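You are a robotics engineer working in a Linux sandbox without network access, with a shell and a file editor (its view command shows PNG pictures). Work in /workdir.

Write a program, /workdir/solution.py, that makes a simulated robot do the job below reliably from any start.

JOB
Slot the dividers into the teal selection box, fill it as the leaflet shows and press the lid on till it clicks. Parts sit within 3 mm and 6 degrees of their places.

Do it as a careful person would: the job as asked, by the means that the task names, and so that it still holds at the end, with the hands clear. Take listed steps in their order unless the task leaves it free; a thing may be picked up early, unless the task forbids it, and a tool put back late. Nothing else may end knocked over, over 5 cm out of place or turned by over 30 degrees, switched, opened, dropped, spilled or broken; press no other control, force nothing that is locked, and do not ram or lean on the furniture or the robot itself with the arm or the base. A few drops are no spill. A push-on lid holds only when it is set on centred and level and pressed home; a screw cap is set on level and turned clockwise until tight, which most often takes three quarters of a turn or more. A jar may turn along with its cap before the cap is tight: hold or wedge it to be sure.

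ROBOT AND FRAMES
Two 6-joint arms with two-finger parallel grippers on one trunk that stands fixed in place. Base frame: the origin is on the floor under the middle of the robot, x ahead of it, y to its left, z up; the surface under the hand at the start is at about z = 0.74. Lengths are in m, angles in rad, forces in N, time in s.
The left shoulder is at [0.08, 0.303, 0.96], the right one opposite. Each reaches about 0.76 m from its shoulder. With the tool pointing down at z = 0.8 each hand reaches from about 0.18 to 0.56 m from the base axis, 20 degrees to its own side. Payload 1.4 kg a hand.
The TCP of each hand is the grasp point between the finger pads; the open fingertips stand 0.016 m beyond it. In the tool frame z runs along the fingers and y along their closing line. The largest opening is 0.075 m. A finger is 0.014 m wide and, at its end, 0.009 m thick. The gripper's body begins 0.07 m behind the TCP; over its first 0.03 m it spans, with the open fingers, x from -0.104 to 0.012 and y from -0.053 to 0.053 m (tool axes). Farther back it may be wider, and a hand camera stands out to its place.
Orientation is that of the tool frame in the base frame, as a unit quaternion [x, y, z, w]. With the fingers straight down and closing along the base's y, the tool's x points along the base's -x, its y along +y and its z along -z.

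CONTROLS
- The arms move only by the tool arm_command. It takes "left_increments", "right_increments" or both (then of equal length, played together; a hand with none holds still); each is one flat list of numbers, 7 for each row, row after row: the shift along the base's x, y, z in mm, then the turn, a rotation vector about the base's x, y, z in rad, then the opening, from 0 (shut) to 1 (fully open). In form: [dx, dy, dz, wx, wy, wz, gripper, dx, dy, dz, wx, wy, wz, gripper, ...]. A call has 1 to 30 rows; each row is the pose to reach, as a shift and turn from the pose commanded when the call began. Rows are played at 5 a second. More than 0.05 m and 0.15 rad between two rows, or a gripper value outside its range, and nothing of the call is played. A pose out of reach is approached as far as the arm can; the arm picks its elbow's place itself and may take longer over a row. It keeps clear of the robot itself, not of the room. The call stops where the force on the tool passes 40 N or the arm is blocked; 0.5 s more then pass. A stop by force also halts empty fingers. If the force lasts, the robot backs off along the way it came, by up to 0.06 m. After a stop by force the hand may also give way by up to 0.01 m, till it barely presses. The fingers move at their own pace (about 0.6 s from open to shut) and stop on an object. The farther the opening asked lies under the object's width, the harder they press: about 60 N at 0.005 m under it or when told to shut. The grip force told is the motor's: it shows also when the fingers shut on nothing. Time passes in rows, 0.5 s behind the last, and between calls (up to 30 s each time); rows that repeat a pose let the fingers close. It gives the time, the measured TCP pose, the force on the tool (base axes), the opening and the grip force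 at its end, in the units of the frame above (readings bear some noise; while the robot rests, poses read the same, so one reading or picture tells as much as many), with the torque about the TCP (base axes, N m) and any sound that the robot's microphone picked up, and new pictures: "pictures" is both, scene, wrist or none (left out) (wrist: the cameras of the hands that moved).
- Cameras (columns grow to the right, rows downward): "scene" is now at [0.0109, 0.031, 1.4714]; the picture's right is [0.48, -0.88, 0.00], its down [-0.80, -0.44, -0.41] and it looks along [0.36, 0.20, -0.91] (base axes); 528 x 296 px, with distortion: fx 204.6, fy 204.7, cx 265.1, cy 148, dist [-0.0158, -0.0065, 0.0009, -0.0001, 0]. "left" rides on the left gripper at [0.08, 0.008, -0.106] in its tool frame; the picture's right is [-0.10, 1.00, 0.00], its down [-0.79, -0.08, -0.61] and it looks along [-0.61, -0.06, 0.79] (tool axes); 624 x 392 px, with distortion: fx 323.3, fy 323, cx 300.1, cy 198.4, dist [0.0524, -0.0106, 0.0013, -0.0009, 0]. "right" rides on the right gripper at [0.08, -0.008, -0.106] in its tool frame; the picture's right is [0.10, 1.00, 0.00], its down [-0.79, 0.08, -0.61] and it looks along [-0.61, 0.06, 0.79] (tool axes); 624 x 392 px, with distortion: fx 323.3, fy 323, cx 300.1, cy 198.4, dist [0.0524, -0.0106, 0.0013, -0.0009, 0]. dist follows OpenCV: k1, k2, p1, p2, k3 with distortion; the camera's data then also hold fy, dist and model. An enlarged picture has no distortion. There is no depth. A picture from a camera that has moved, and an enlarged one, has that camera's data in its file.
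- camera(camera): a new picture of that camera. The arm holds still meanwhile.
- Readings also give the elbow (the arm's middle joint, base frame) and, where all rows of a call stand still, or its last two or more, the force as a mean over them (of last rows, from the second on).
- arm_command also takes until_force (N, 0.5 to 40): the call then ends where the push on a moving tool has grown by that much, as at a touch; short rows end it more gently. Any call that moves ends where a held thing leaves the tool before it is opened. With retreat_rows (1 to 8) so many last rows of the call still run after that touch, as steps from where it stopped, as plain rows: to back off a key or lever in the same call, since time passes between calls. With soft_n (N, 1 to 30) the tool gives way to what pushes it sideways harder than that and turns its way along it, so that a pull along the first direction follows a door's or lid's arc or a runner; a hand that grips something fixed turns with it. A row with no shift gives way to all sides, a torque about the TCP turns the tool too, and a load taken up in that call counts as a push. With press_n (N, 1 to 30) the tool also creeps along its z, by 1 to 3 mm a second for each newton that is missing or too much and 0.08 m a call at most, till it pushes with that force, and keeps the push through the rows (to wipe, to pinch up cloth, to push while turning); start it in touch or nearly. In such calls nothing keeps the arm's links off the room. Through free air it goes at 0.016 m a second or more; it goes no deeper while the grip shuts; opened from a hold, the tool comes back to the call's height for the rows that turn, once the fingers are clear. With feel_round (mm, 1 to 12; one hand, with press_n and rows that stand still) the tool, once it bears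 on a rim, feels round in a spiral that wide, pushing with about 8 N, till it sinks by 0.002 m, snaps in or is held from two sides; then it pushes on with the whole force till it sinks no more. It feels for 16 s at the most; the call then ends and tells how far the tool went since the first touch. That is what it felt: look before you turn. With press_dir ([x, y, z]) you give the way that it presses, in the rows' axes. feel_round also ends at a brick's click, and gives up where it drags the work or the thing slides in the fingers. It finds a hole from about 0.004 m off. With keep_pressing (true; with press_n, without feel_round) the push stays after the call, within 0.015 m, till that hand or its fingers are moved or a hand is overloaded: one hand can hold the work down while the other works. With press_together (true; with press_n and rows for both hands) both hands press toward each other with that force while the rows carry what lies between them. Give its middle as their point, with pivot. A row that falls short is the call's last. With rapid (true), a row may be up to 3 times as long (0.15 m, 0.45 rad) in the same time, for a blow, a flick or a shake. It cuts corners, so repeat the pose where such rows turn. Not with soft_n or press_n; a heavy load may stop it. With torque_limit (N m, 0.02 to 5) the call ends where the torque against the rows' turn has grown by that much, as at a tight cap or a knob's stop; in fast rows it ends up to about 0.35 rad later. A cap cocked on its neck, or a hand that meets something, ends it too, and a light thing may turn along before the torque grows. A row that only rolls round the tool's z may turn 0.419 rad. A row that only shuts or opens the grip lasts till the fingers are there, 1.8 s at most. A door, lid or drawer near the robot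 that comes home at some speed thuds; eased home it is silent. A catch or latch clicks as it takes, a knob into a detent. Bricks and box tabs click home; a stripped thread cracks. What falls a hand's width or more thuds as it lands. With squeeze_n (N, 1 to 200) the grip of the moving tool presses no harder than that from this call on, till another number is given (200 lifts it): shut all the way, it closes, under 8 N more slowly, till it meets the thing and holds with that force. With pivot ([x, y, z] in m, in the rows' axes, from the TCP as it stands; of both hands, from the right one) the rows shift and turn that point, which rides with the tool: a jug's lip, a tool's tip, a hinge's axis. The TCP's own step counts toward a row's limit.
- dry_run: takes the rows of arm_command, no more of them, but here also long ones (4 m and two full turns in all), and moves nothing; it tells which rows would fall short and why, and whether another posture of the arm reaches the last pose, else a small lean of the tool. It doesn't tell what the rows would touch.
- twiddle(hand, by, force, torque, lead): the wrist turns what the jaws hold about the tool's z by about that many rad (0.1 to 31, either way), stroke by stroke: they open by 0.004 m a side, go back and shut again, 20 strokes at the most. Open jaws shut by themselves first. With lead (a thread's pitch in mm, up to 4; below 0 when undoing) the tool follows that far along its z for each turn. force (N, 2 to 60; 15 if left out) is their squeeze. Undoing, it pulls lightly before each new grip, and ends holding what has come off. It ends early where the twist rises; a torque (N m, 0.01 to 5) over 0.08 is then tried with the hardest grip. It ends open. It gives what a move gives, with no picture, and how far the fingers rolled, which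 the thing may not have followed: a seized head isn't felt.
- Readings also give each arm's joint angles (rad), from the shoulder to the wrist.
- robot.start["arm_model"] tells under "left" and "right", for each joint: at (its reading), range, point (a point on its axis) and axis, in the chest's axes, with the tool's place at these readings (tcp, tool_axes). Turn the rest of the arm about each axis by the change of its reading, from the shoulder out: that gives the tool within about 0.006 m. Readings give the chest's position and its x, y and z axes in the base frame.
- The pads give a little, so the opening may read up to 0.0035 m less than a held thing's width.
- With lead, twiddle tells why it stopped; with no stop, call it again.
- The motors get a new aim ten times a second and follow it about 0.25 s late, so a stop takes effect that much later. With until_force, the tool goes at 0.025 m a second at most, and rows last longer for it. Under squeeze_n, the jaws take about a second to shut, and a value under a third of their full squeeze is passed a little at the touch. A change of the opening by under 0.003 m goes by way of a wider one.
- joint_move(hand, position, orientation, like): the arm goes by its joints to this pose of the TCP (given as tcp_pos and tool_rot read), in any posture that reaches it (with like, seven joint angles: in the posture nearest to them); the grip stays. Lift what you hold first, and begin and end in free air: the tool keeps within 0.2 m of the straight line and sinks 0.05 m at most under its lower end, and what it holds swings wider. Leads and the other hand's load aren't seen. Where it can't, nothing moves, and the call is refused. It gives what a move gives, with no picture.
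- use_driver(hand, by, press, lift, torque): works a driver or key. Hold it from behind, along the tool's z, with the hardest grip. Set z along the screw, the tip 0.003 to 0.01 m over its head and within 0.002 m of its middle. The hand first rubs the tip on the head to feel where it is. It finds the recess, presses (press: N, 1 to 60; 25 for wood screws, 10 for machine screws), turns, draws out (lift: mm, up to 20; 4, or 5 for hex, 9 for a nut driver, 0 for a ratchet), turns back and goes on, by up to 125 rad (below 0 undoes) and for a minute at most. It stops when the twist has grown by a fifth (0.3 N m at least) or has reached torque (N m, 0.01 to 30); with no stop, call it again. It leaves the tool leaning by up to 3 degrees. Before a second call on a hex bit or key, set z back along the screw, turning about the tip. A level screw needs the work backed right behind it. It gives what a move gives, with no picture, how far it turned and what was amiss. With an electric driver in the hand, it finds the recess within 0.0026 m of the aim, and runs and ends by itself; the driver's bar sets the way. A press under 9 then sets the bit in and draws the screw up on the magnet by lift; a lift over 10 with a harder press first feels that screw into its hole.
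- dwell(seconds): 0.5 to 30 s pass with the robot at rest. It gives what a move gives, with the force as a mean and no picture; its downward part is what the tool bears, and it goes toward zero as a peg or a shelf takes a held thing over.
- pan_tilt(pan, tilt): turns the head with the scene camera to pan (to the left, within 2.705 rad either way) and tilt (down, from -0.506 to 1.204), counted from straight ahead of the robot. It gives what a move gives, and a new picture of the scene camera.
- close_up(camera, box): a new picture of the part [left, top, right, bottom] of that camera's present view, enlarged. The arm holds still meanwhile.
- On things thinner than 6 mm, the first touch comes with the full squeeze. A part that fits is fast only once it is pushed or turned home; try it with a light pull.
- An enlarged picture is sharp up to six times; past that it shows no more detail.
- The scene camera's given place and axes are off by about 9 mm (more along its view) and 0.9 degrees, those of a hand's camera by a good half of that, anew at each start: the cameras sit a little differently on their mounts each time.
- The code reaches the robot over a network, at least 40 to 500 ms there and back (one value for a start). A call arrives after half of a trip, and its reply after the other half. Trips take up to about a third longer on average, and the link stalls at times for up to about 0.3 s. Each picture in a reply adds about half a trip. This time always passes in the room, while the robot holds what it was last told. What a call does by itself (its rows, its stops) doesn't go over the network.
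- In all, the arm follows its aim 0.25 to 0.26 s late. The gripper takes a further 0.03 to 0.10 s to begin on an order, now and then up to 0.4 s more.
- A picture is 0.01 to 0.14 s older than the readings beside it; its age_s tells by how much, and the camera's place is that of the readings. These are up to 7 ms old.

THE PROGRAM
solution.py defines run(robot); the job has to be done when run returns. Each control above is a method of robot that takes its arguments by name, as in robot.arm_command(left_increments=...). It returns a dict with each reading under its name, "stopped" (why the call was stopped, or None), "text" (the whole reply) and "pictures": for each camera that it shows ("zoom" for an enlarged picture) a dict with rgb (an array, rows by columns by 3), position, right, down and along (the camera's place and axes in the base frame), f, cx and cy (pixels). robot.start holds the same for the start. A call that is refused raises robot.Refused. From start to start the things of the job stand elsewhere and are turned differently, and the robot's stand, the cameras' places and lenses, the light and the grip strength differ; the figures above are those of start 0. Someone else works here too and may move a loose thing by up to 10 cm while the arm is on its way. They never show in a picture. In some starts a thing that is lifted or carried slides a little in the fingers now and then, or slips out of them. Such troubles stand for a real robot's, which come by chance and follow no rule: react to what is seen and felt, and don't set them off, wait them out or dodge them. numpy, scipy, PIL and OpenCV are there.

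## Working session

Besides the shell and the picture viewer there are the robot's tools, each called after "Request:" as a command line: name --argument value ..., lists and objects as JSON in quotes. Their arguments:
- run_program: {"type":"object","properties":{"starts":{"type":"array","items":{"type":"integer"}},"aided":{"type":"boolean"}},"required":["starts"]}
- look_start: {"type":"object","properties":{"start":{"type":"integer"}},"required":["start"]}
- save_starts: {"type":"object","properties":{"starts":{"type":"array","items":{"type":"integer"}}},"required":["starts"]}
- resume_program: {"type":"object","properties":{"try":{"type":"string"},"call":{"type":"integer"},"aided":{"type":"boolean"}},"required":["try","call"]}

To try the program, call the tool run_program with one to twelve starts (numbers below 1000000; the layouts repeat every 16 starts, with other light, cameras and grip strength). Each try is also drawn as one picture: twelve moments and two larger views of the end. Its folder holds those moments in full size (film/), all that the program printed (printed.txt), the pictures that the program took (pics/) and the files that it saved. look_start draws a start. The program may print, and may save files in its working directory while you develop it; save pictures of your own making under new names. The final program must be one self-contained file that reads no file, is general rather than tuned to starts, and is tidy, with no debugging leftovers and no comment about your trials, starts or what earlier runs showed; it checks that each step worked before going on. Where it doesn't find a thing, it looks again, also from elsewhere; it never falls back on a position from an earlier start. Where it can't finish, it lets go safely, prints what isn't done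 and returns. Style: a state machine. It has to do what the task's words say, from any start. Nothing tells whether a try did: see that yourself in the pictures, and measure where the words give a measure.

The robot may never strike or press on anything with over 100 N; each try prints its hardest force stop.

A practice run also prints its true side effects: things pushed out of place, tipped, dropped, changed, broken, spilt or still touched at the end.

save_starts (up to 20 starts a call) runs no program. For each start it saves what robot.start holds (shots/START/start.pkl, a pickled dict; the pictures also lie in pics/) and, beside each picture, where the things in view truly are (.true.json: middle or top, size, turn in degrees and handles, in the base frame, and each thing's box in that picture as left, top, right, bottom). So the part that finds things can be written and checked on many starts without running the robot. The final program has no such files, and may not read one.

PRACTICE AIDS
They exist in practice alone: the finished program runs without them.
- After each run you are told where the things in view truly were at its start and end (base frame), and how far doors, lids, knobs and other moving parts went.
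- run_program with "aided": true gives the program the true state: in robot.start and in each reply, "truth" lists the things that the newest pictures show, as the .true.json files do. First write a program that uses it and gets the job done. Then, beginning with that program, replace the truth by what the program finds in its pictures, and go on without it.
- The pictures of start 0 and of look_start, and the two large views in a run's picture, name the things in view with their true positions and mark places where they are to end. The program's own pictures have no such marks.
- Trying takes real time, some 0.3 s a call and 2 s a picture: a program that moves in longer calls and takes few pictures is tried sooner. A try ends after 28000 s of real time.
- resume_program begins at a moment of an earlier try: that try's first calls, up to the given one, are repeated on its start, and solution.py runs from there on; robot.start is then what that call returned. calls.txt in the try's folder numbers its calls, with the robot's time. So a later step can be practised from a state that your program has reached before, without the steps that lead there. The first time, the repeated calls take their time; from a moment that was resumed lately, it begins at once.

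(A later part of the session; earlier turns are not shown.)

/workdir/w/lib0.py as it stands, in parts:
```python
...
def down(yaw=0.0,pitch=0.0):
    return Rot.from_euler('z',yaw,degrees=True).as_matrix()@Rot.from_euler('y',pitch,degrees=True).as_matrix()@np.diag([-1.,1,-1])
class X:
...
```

View /workdir/w/a.png

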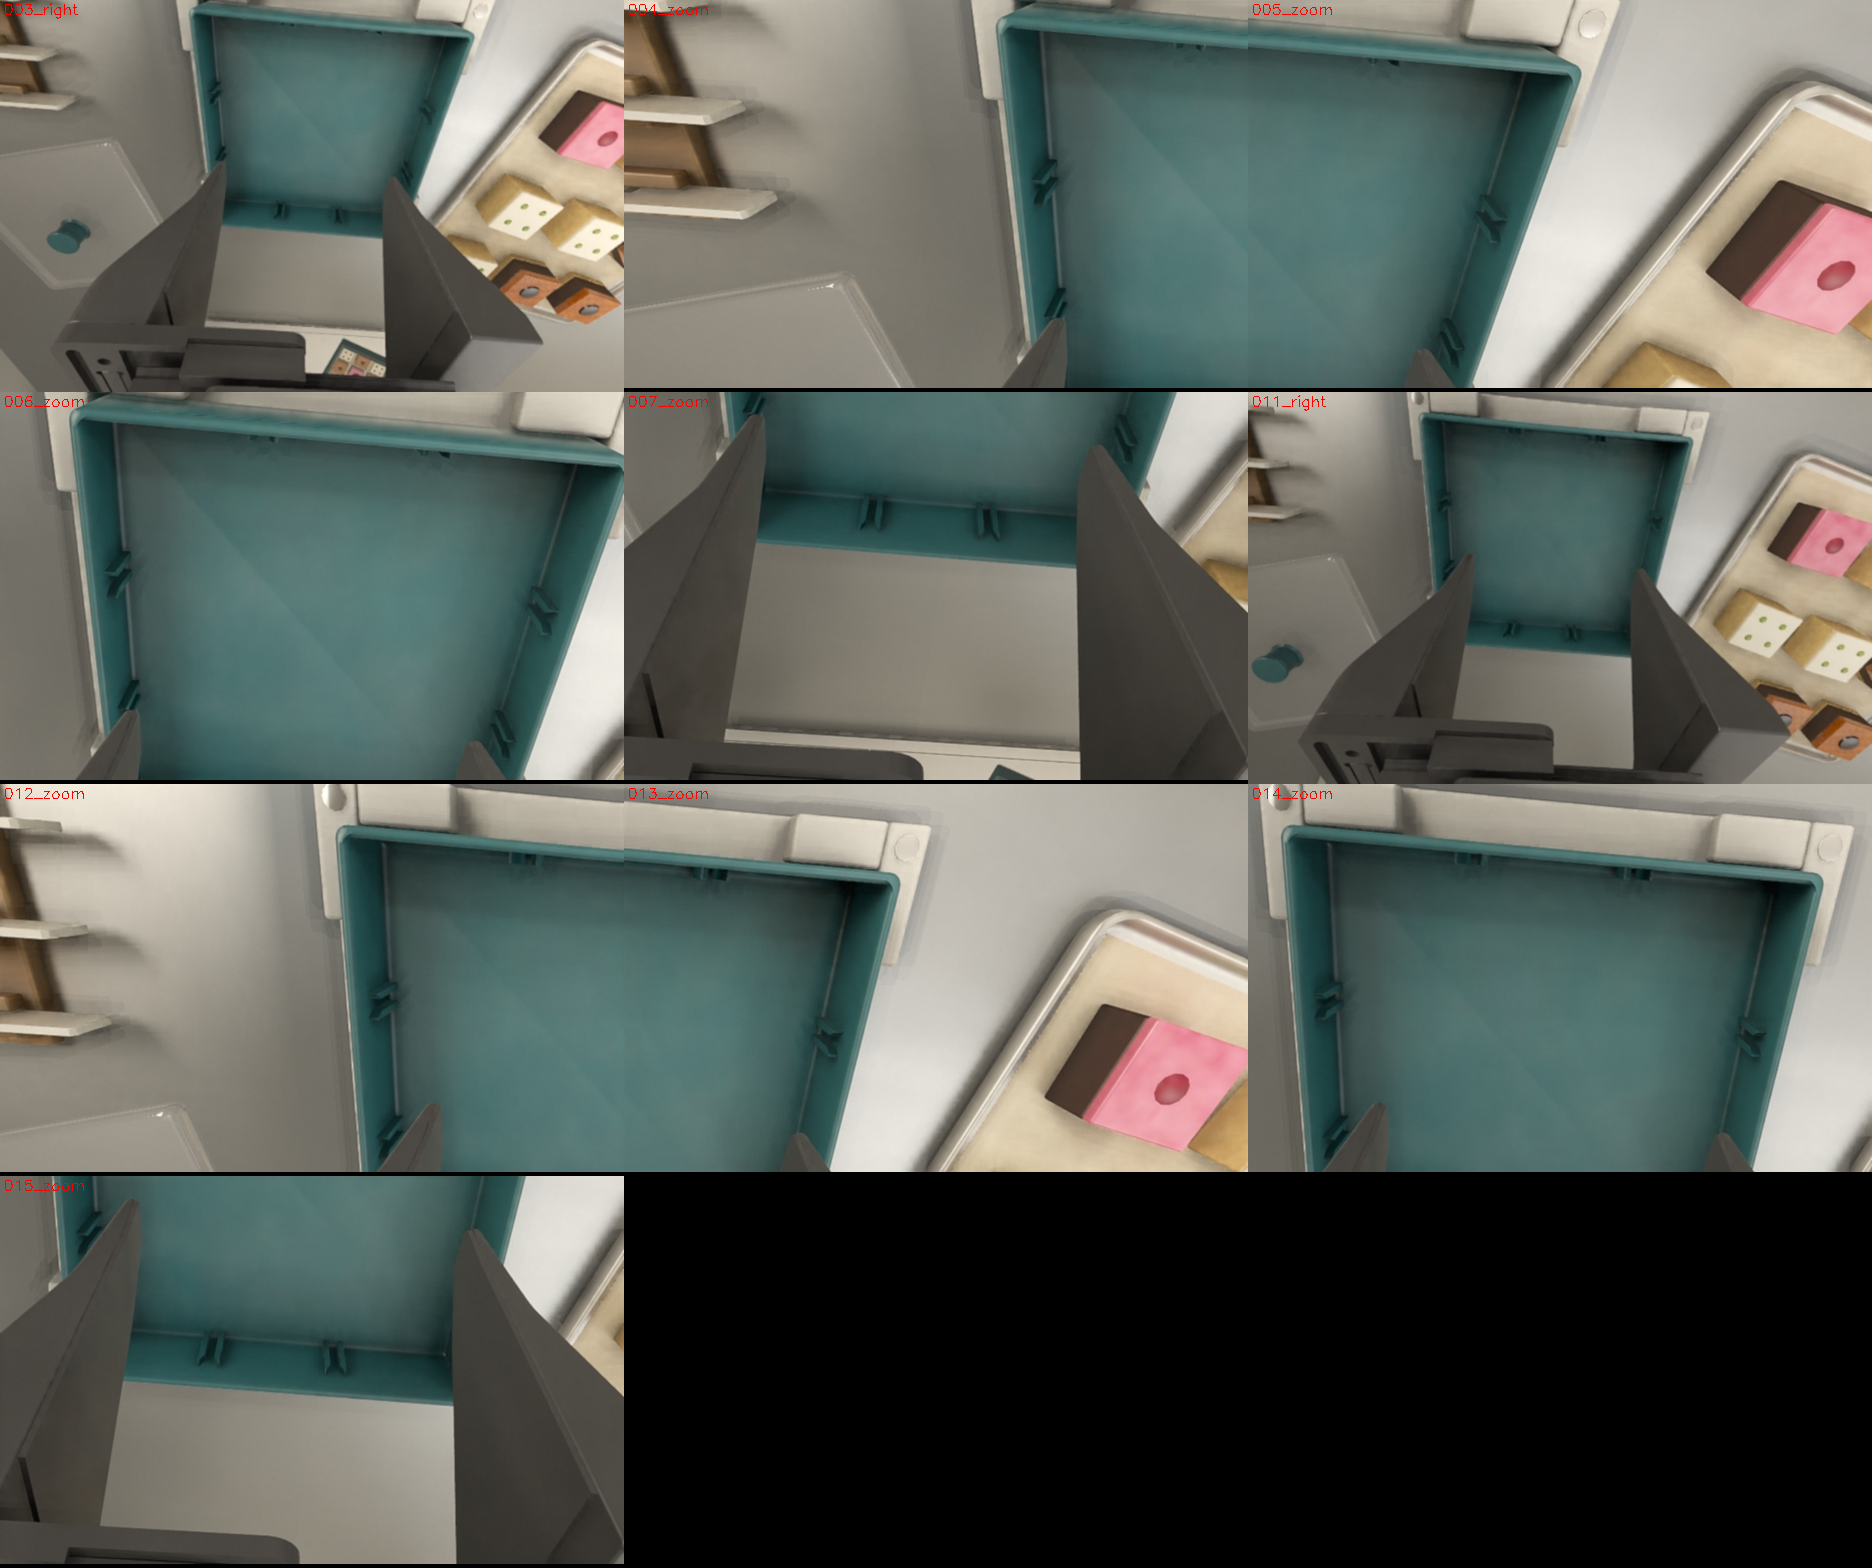

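View /workdir/w/b.png

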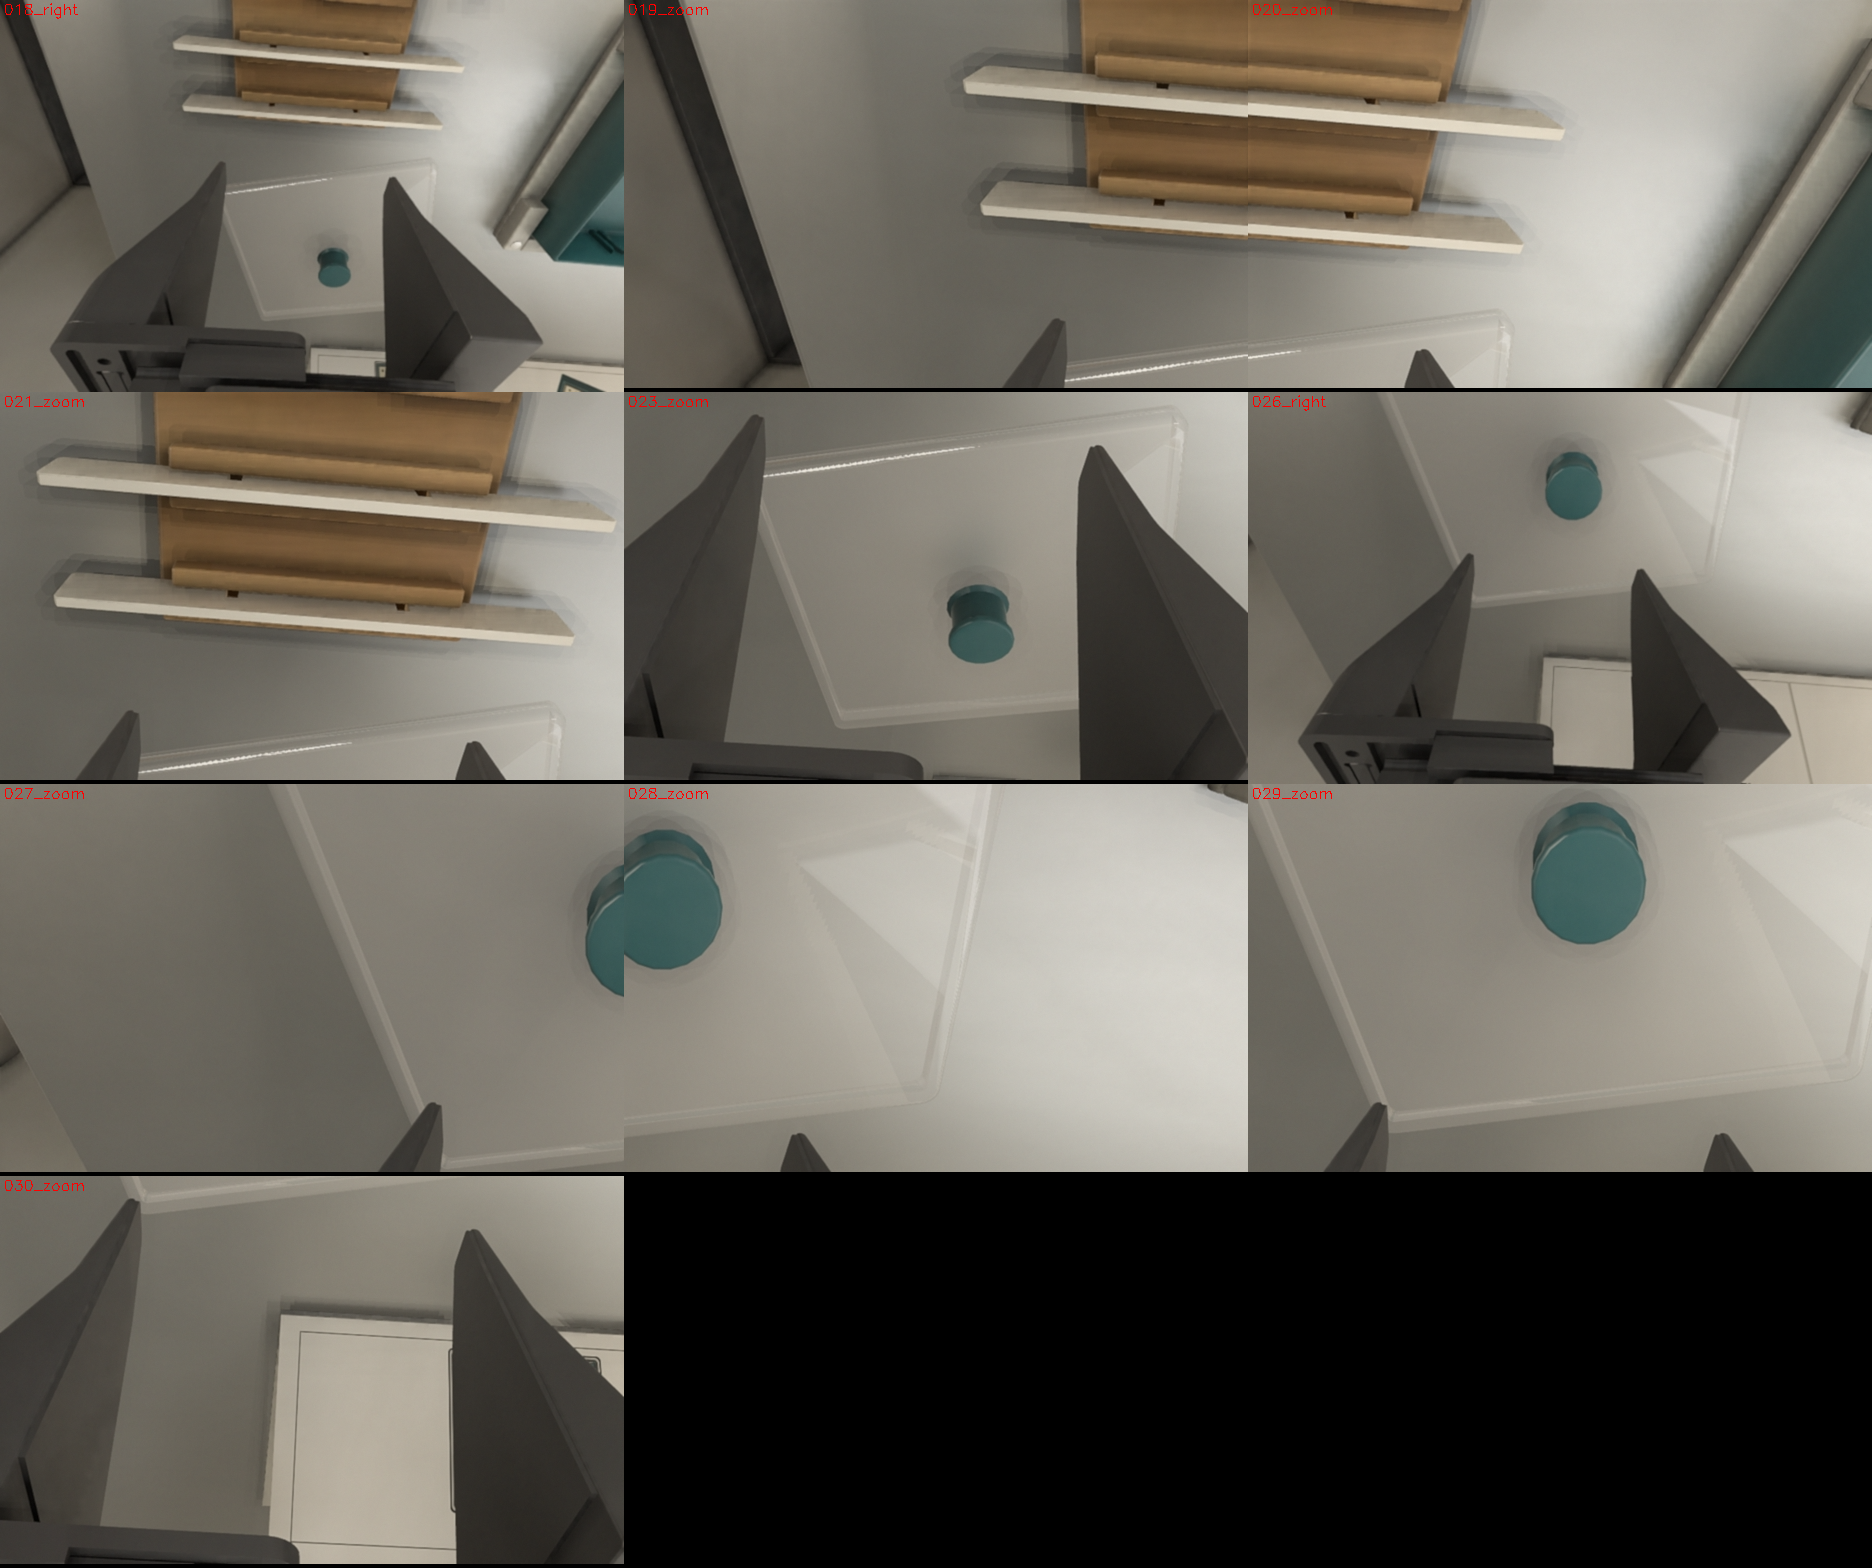

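```bash
cd /workdir; python3 - <<'E'
import pickle
L=pickle.load(open('runs/004_start1/log.pkl','rb'))
for t,r in L:
    if 'taken' in r or 'zoom' in r.get('pictures',{}): continue
    print(r['clock'],r['right_tcp_pos'],r['right_tool_rot'],r['right_joint angles'],r['right_contact_force'],r['right_ft_torque'],r['stopped'])
    print('   ',[l for l in r['text'].split('\n') if not l.startswith(('left_','right_','chest','head','clock'))])
print(L[2][1]['truth'])
print(L[2][1].keys())
E
cat runs/004_start1/calls.txt
```

```text
1.7 [0.3529, -0.022, 0.8841] [-0.007, 1.0, 0.001, -0.012] [0.684, 0.709, 0.0, 1.25, 1.201, 1.553, 0.67] [-8.3, -8.2, -1.5] [-0.03, 0.15, 0.08] None
    ["right joints allow a turn about the tool's z of: [1.396, -2.793]"]
2.5 [0.3608, -0.0141, 0.8821] [0.004, 1.0, 0.003, -0.001] [0.689, 0.735, 0.0, 1.208, 1.196, 1.566, 0.698] [-8.5, -8.6, -1.3] [0.03, 0.16, 0.06] None
    ["right joints allow a turn about the tool's z of: [1.222, -2.793]"]
4.8 [0.3719, -0.0069, 0.8746] [0.007, 0.995, 0.0, -0.095] [0.648, 1.011, 0.0, 0.792, 1.491, 1.457, 0.653] [-12.9, -8.1, -2.9] [0.04, -0.21, -0.07] None
    ['right hand out of reach, approached as far as the arm can: row 3 (row 3: joint 4 at its end (1 is at the shoulder); short by 0.001 m and 0.087 rad)', "right joints allow a turn about the tool's z of: [1.396, 0.0]"]
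5.7 [0.3711, -0.0053, 0.8752] [0.003, 0.995, 0.005, -0.098] [0.648, 1.011, 0.0, 0.791, 1.492, 1.442, 0.644] [-10.1, -6.2, -1.7] [0.06, -0.29, -0.04] None
    ['right hand out of reach, approached as far as the arm can: row 1 (row 1: joint 4 at its end (1 is at the shoulder); short by 0.006 m and 0.07 rad)', "right joints allow a turn about the tool's z of: [1.396, 0.0]"]
9.3 [0.3763, -0.2803, 0.8314] [0.016, 0.998, 0.001, -0.054] [0.047, 0.571, 0.0, 1.719, 0.958, 1.562, 0.079] [9.4, 1.1, -2.6] [0.17, 0.16, -0.12] None
    ["right joints allow a turn about the tool's z of: [2.094, -2.094]"]
10.1 [0.3905, -0.2811, 0.8415] [-0.005, 1.0, 0.002, 0.002] [0.051, 0.501, 0.0, 1.759, 0.878, 1.567, 0.04] [8.4, 0.0, 0.1] [0.07, 0.13, -0.08] None
    ["right joints allow a turn about the tool's z of: [2.094, -2.094]"]
13.3 [0.5592, -0.2488, 0.8546] [-0.014, 0.998, 0.005, 0.059] [0.096, 1.251, 0.0, 0.339, 1.433, 1.571, 0.068] [-8.7, -1.8, 0.3] [0.16, -0.4, 0.1] None
    ["right joints allow a turn about the tool's z of: [1.92, -2.094]"]
14.3 [0.5694, -0.246, 0.8407] [-0.006, 0.997, 0.005, 0.074] [0.099, 1.267, 0.0, 0.361, 1.365, 1.574, 0.086] [-10.8, -1.9, -1.7] [0.15, -0.94, 0.12] None
    ['right hand out of reach, approached as far as the arm can: row 2 (row 2: joint 4 at its end (1 is at the shoulder); short by 0.011 m and 0.07 rad)', "right joints allow a turn about the tool's z of: [1.92, -2.094]"]
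[{'name': 'cream divider', 'centre': [0.285, -0.28, 0.759], 'size': [0.155, 0.003, 0.022], 'yaw': -89.0, 'tilt': 0, 'foot_top_z': [0.748, 0.77]}, {'name': 'cream divider', 'centre': [0.318, -0.279, 0.759], 'size': [0.155, 0.003, 0.022], 'yaw': -89.0, 'tilt': 0, 'foot_top_z': [0.748, 0.77]}, {'name': 'cream divider', 'centre': [0.351, -0.279, 0.759], 'size': [0.155, 0.003, 0.022], 'yaw': -89.0, 'tilt': 180, 'foot_top_z': [0.748, 0.77]}, {'name': 'cream divider', 'centre': [0.384, -0.278, 0.759], 'size': [0.155, 0.003, 0.022], 'yaw': -89.0, 'tilt': 180, 'foot_top_z': [0.748, 0.77]}, {'name': 'raspberry brownie', 'centre': [0.369, 0.183, 0.759], 'size': [0.04, 0.04, 0.03], 'yaw': -102.0, 'tilt': 0, 'foot_top_z': [0.744, 0.774]}, {'name': 'toffee brownie', 'centre': [0.407, 0.32, 0.759], 'size': [0.04, 0.04, 0.03], 'yaw': -109.0, 'tilt': 0, 'foot_top_z': [0.744, 0.774]}, {'name': 'toffee brownie', 'centre': [0.474, 0.29, 0.759], 'size': [0.04, 0.04, 0.03], 'yaw': -138.0, 'tilt': 0, 'foot_top_z': [0.744, 0.774]}, {'name': 'toffee brownie', 'centre': [0.553, 0.28, 0.759], 'size': [0.04, 0.04, 0.03], 'yaw': -107.0, 'tilt': 0, 'foot_top_z': [0.744, 0.774]}, {'name': 'toffee brownie', 'centre': [0.535, 0.212, 0.759], 'size': [0.04, 0.04, 0.03], 'yaw': -102.0, 'tilt': 0, 'foot_top_z': [0.744, 0.774]}, {'name': 'pistachio blondie', 'centre': [0.388, 0.252, 0.759], 'size': [0.04, 0.04, 0.03], 'yaw': -109.0, 'tilt': 0, 'foot_top_z': [0.744, 0.774]}, {'name': 'pistachio blondie', 'centre': [0.461, 0.232, 0.759], 'size': [0.04, 0.04, 0.03], 'yaw': -104.0, 'tilt': 0, 'foot_top_z': [0.744, 0.774]}, {'name': 'pistachio blondie', 'centre': [0.443, 0.163, 0.759], 'size': [0.04, 0.04, 0.03], 'yaw': -107.0, 'tilt': 0, 'foot_top_z': [0.744, 0.774]}, {'name': 'pistachio blondie', 'centre': [0.516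, 0.143, 0.759], 'size': [0.04, 0.04, 0.03], 'yaw': -102.0, 'tilt': 0, 'foot_top_z': [0.744, 0.774]}, {'name': 'clear lid', 'centre': [0.52, -0.245, 0.756], 'size': [0.169, 0.169, 0.033], 'yaw': -165.0, 'tilt': 0, 'foot_top_z': [0.74, 0.773]}, {'name': 'teal selection box', 'centre': [0.39, -0.015, 0.765], 'size': [0.162, 0.162, 0.039], 'yaw': -90.0, 'tilt': 0, 'foot_top_z': [0.746, 0.785]}, {'name': 'pink tip cover', 'centre': [0.346, 0.51, 0.761], 'size': [0.025, 0.025, 0.033], 'yaw': -90.0, 'tilt': 0, 'foot_top_z': [0.744, 0.777]}]
dict_keys(['stopped', 'text', 'clock', 'left_tcp_pos', 'left_tool_rot', 'left_contact_force', 'left_ft_torque', 'left_grip_width', 'left_finger_force', 'left_joint angles', 'left_elbow', 'right_tcp_pos', 'right_tool_rot', 'right_contact_force', 'right_ft_torque', 'right_grip_width', 'right_finger_force', 'right_joint angles', 'right_elbow', "right joints allow a turn about the tool's z of", 'chest position', 'chest axes', 'head pan, tilt', 'truth', 'pictures', '2.01 times; it has an f, cx and cy of its own'])
1 1.7 s arm_command
2 2.5 s arm_command
3 2.6 s camera
4 2.8 s close_up
5 3.0 s close_up
6 3.3 s close_up
7 3.5 s close_up
8 4.8 s arm_command
9 5.7 s arm_command
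10 5.8 s camera
11 6.0 s close_up
12 6.2 s close_up
13 6.4 s close_up
14 6.6 s close_up
15 9.3 s arm_command
16 10.1 s arm_command
17 10.3 s camera
18 10.5 s close_up
19 10.7 s close_up
20 10.9 s close_up
21 11.2 s close_up
22 13.3 s arm_command
23 14.3 s arm_command
24 14.4 s camera
25 14.6 s close_up
26 14.8 s close_up
27 15.1 s close_up
28 15.3 s close_up
```

```bash
cd /workdir; cat > w/kin0.py <<'E'
JOINTS=[0,1,3,4,5,6]
def T_of(R,p):
    T=np.eye(4); T[:3,:3]=R; T[:3,3]=p; return T
def rv(w): return cv2.Rodrigues(np.asarray(w,float))[0]
def logR(R): return Rot.from_matrix(R).as_rotvec()
class Kin:
    def __init__(s,start,h):
        m=start['arm_model'][h]; c=np.array(start['chest position'])
        s.q0=np.array(m['at'])[JOINTS]; s.P=np.array(m['point'])[JOINTS]+c
        A=np.array(m['axis'])[JOINTS]; s.A=A/np.linalg.norm(A,axis=1)[:,None]
        s.rng=np.array(m['range'])[JOINTS]
        s.T0=T_of(Rot.from_matrix(np.array(m['tool_axes']).T).as_matrix(),np.array(m['tcp'])+c)
    def fk(s,q,jac=False):
        T=np.eye(4); ax=[]; pt=[]
        for i in range(6):
            ax.append(T[:3,:3]@s.A[i]); pt.append(T[:3,:3]@s.P[i]+T[:3,3])
            R=rv(s.A[i]*(q[i]-s.q0[i])); T=T@T_of(R,s.P[i]-R@s.P[i])
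        T=T@s.T0
        if not jac: return T
        ax=np.array(ax); pt=np.array(pt)
        return T,np.vstack([np.cross(ax,T[:3,3]-pt).T,ax.T])
    def ik(s,T,q):
        q=np.array(q,float)
        for i in range(40):
            F,J=s.fk(q,True); e=np.r_[T[:3,3]-F[:3,3],logR(T[:3,:3]@F[:3,:3].T)]
            if np.abs(e).max()<1e-7: break
            dq=np.linalg.solve(J.T@J+1e-6*np.eye(6),J.T@e); q+=dq*min(1,0.3/np.abs(dq).max())
        return q
def read_T(r,h): return T_of(Rot.from_quat(r[h+'_tool_rot']).as_matrix(),r[h+'_tcp_pos'])
def read_q(r,h): return np.array(r[h+'_joint angles'])[JOINTS]
E
cat w/lib0.py w/kin0.py > solution.py; cat >> solution.py <<'E'
def run(robot):
    x=X(robot); h='right'; K=Kin(robot.start,h)
    qc=K.q0.copy(); rec=[]
    def cmd(qs,tag):
        nonlocal qc
        T0=K.fk(qc); rows=[]
        for q in qs:
            T=K.fk(q); rows+=list((T[:3,3]-T0[:3,3])*1000)+list(logR(T[:3,:3]@T0[:3,:3].T))+[1.0]
        r=robot.arm_command(right_increments=[float(v) for v in rows],pictures='none'); qc=np.array(qs[-1])
        rec.append((tag,qc.copy(),r)); return r
    q1=K.ik(T_of(down(0),[0.36,-0.08,0.88]),qc)
    cmd([qc+(q1-qc)*k/6 for k in range(1,7)],'go')
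    cmd([qc]*3,'hold')
    step=np.array([1,1,1,2,2,2])*0.002
    for sg,n in ((1,22),(-1,30),(1,24)):
        for i in range(n): cmd([qc+sg*step],'s')
    cmd([qc]*5,'hold'); cmd([qc]*5,'hold')
    for sg in (-1,1,-1,1):
        cmd([qc+sg*0.05],'big'); cmd([qc]*2,'hold')
        for i in range(6): cmd([qc+sg*step*0.25],'tiny')
    pickle.dump((robot.start,rec),open('log.pkl','wb'))
E
```

```text
(no output)
```

Request:
run_program --starts '[1,2]'

```text
start 1: the program crashed; ended at 71 s after 81 calls; force stops 0; side effects: none; picture: runs/005_start1/film.png
truly, at the start (base frame, m): cream divider middle [0.285, -0.28, 0.759], turned -89.0 degrees; cream divider middle [0.318, -0.279, 0.759], turned -89.0 degrees; cream divider middle [0.351, -0.279, 0.759], turned -89.0 degrees; cream divider middle [0.384, -0.278, 0.759], turned -89.0 degrees; raspberry brownie middle [0.369, 0.183, 0.759], turned -102.0 degrees; toffee brownie middle [0.407, 0.32, 0.759], turned -109.0 degrees; toffee brownie middle [0.474, 0.29, 0.759], turned -138.0 degrees; toffee brownie middle [0.553, 0.28, 0.759], turned -107.0 degrees; toffee brownie middle [0.535, 0.212, 0.759], turned -102.0 degrees; pistachio blondie middle [0.388, 0.252, 0.759], turned -109.0 degrees; pistachio blondie middle [0.461, 0.232, 0.759], turned -104.0 degrees; pistachio blondie middle [0.443, 0.163, 0.759], turned -107.0 degrees; pistachio blondie middle [0.516, 0.143, 0.759], turned -102.0 degrees; clear lid middle [0.52, -0.245, 0.756], turned -165.0 degrees; pink tip cover middle [0.346, 0.51, 0.761], turned -90.0 degrees; teal selection box middle [0.39, -0.015, 0.765], turned -90.0 degrees
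truly, at the end (base frame, m): cream divider middle [0.285, -0.28, 0.759], turned -89.0 degrees; cream divider middle [0.318, -0.279, 0.759], turned -89.0 degrees; cream divider middle [0.351, -0.279, 0.759], turned -89.0 degrees; cream divider middle [0.384, -0.278, 0.759], turned -89.0 degrees; raspberry brownie middle [0.369, 0.183, 0.759], turned -102.0 degrees; toffee brownie middle [0.407, 0.32, 0.759], turned -109.0 degrees; toffee brownie middle [0.474, 0.29, 0.759], turned -138.0 degrees; toffee brownie middle [0.553, 0.28, 0.759], turned -107.0 degrees; toffee brownie middle [0.535, 0.212, 0.759], turned -102.0 degrees; pistachio blondie middle [0.388, 0.252, 0.759], turned -109.0 degrees; pistachio blondie middle [0.461, 0.232, 0.759], turned -104.0 degrees; pistachio blondie middle [0.443, 0.163, 0.759], turned -107.0 degrees; pistachio blondie middle [0.516, 0.143, 0.759], turned -102.0 degrees; clear lid middle [0.52, -0.245, 0.756], turned -165.0 degrees; teal selection box middle [0.39, -0.015, 0.765], turned -90.0 degrees; pink tip cover middle [0.346, 0.51, 0.761], turned -90.0 degrees
Traceback (most recent call last):
  File "solution.py", line 86, in run
    cmd([qc+sg*0.05],'big'); cmd([qc]*2,'hold')
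    ~~~^^^^^^^^^^^^^^^^^^^^
  File "solution.py", line 76, in cmd
    r=robot.arm_command(right_increments=[float(v) for v in rows],pictures='none'); qc=np.array(qs[-1])
Refused: row 1 steps farther than a row can; nothing moved

start 2: the program crashed; ended at 66 s after 81 calls; force stops 0; side effects: none; picture: runs/005_start2/film.png
truly, at the start (base frame, m): cream divider middle [0.233, -0.203, 0.759], turned -77.0 degrees; cream divider middle [0.266, -0.195, 0.759], turned -77.0 degrees; cream divider middle [0.298, -0.188, 0.759], turned -77.0 degrees; cream divider middle [0.33, -0.18, 0.759], turned -77.0 degrees; raspberry brownie middle [0.301, 0.283, 0.759], turned 165.0 degrees; toffee brownie middle [0.344, 0.434, 0.759], turned -114.0 degrees; toffee brownie middle [0.415, 0.408, 0.759], turned -109.0 degrees; toffee brownie middle [0.487, 0.381, 0.759], turned -112.0 degrees; toffee brownie middle [0.462, 0.315, 0.759], turned -107.0 degrees; pistachio blondie middle [0.307, 0.356, 0.759], turned -74.0 degrees; pistachio blondie middle [0.396, 0.353, 0.759], turned 171.0 degrees; pistachio blondie middle [0.366, 0.274, 0.759], turned -112.0 degrees; pistachio blondie middle [0.438, 0.248, 0.759], turned -107.0 degrees; clear lid middle [0.463, -0.215, 0.756], turned 5.0 degrees; teal selection box middle [0.34, 0.035, 0.765], turned -90.0 degrees; brownie tray middle [0.391, 0.341, 0.745], turned -110.0 degrees
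truly, at the end (base frame, m): cream divider middle [0.233, -0.203, 0.759], turned -77.0 degrees; cream divider middle [0.266, -0.195, 0.759], turned -77.0 degrees; cream divider middle [0.298, -0.188, 0.759], turned -77.0 degrees; cream divider middle [0.33, -0.18, 0.759], turned -77.0 degrees; raspberry brownie middle [0.301, 0.283, 0.759], turned 165.0 degrees; toffee brownie middle [0.344, 0.434, 0.759], turned -114.0 degrees; toffee brownie middle [0.415, 0.408, 0.759], turned -109.0 degrees; toffee brownie middle [0.487, 0.381, 0.759], turned -112.0 degrees; toffee brownie middle [0.462, 0.315, 0.759], turned -107.0 degrees; pistachio blondie middle [0.307, 0.356, 0.759], turned -74.0 degrees; pistachio blondie middle [0.396, 0.353, 0.759], turned 171.0 degrees; pistachio blondie middle [0.366, 0.274, 0.759], turned -112.0 degrees; pistachio blondie middle [0.438, 0.248, 0.759], turned -107.0 degrees; clear lid middle [0.463, -0.215, 0.756], turned 5.0 degrees; teal selection box middle [0.34, 0.035, 0.765], turned -90.0 degrees; divider rack middle [0.282, -0.191, 0.748], turned -77.0 degrees
Traceback (most recent call last):
  File "solution.py", line 86, in run
    cmd([qc+sg*0.05],'big'); cmd([qc]*2,'hold')
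    ~~~^^^^^^^^^^^^^^^^^^^^
  File "solution.py", line 76, in cmd
    r=robot.arm_command(right_increments=[float(v) for v in rows],pictures='none'); qc=np.array(qs[-1])
Refused: row 1 steps farther than a row can; nothing moved
```

```bash
cd /workdir; sed -i "s/cmd(\[qc+sg\*0.05\],'big')/cmd([qc+sg*0.025,qc+sg*0.05],'big')/" solution.py
```

```text
(no output)
```

Request:
run_program --starts '[0,3]'

```text
start 0: the program ran to its end; ended at 94 s after 112 calls; force stops 0; side effects: none; picture: runs/006_start0/film.png
truly, at the start (base frame, m): 
truly, at the end (base frame, m):

start 3: the program ran to its end; ended at 97 s after 112 calls; force stops 0; side effects: none; picture: runs/006_start3/film.png
truly, at the start (base frame, m): 
truly, at the end (base frame, m):
```

```bash
cd /workdir; python3 -c "import matplotlib; print(matplotlib.__version__)"; pip list 2>/dev/null | head -40
```

```text
Traceback (most recent call last):
  File "<string>", line 1, in <module>
    import matplotlib; print(matplotlib.__version__)
    ^^^^^^^^^^^^^^^^^
ModuleNotFoundError: No module named 'matplotlib'
```

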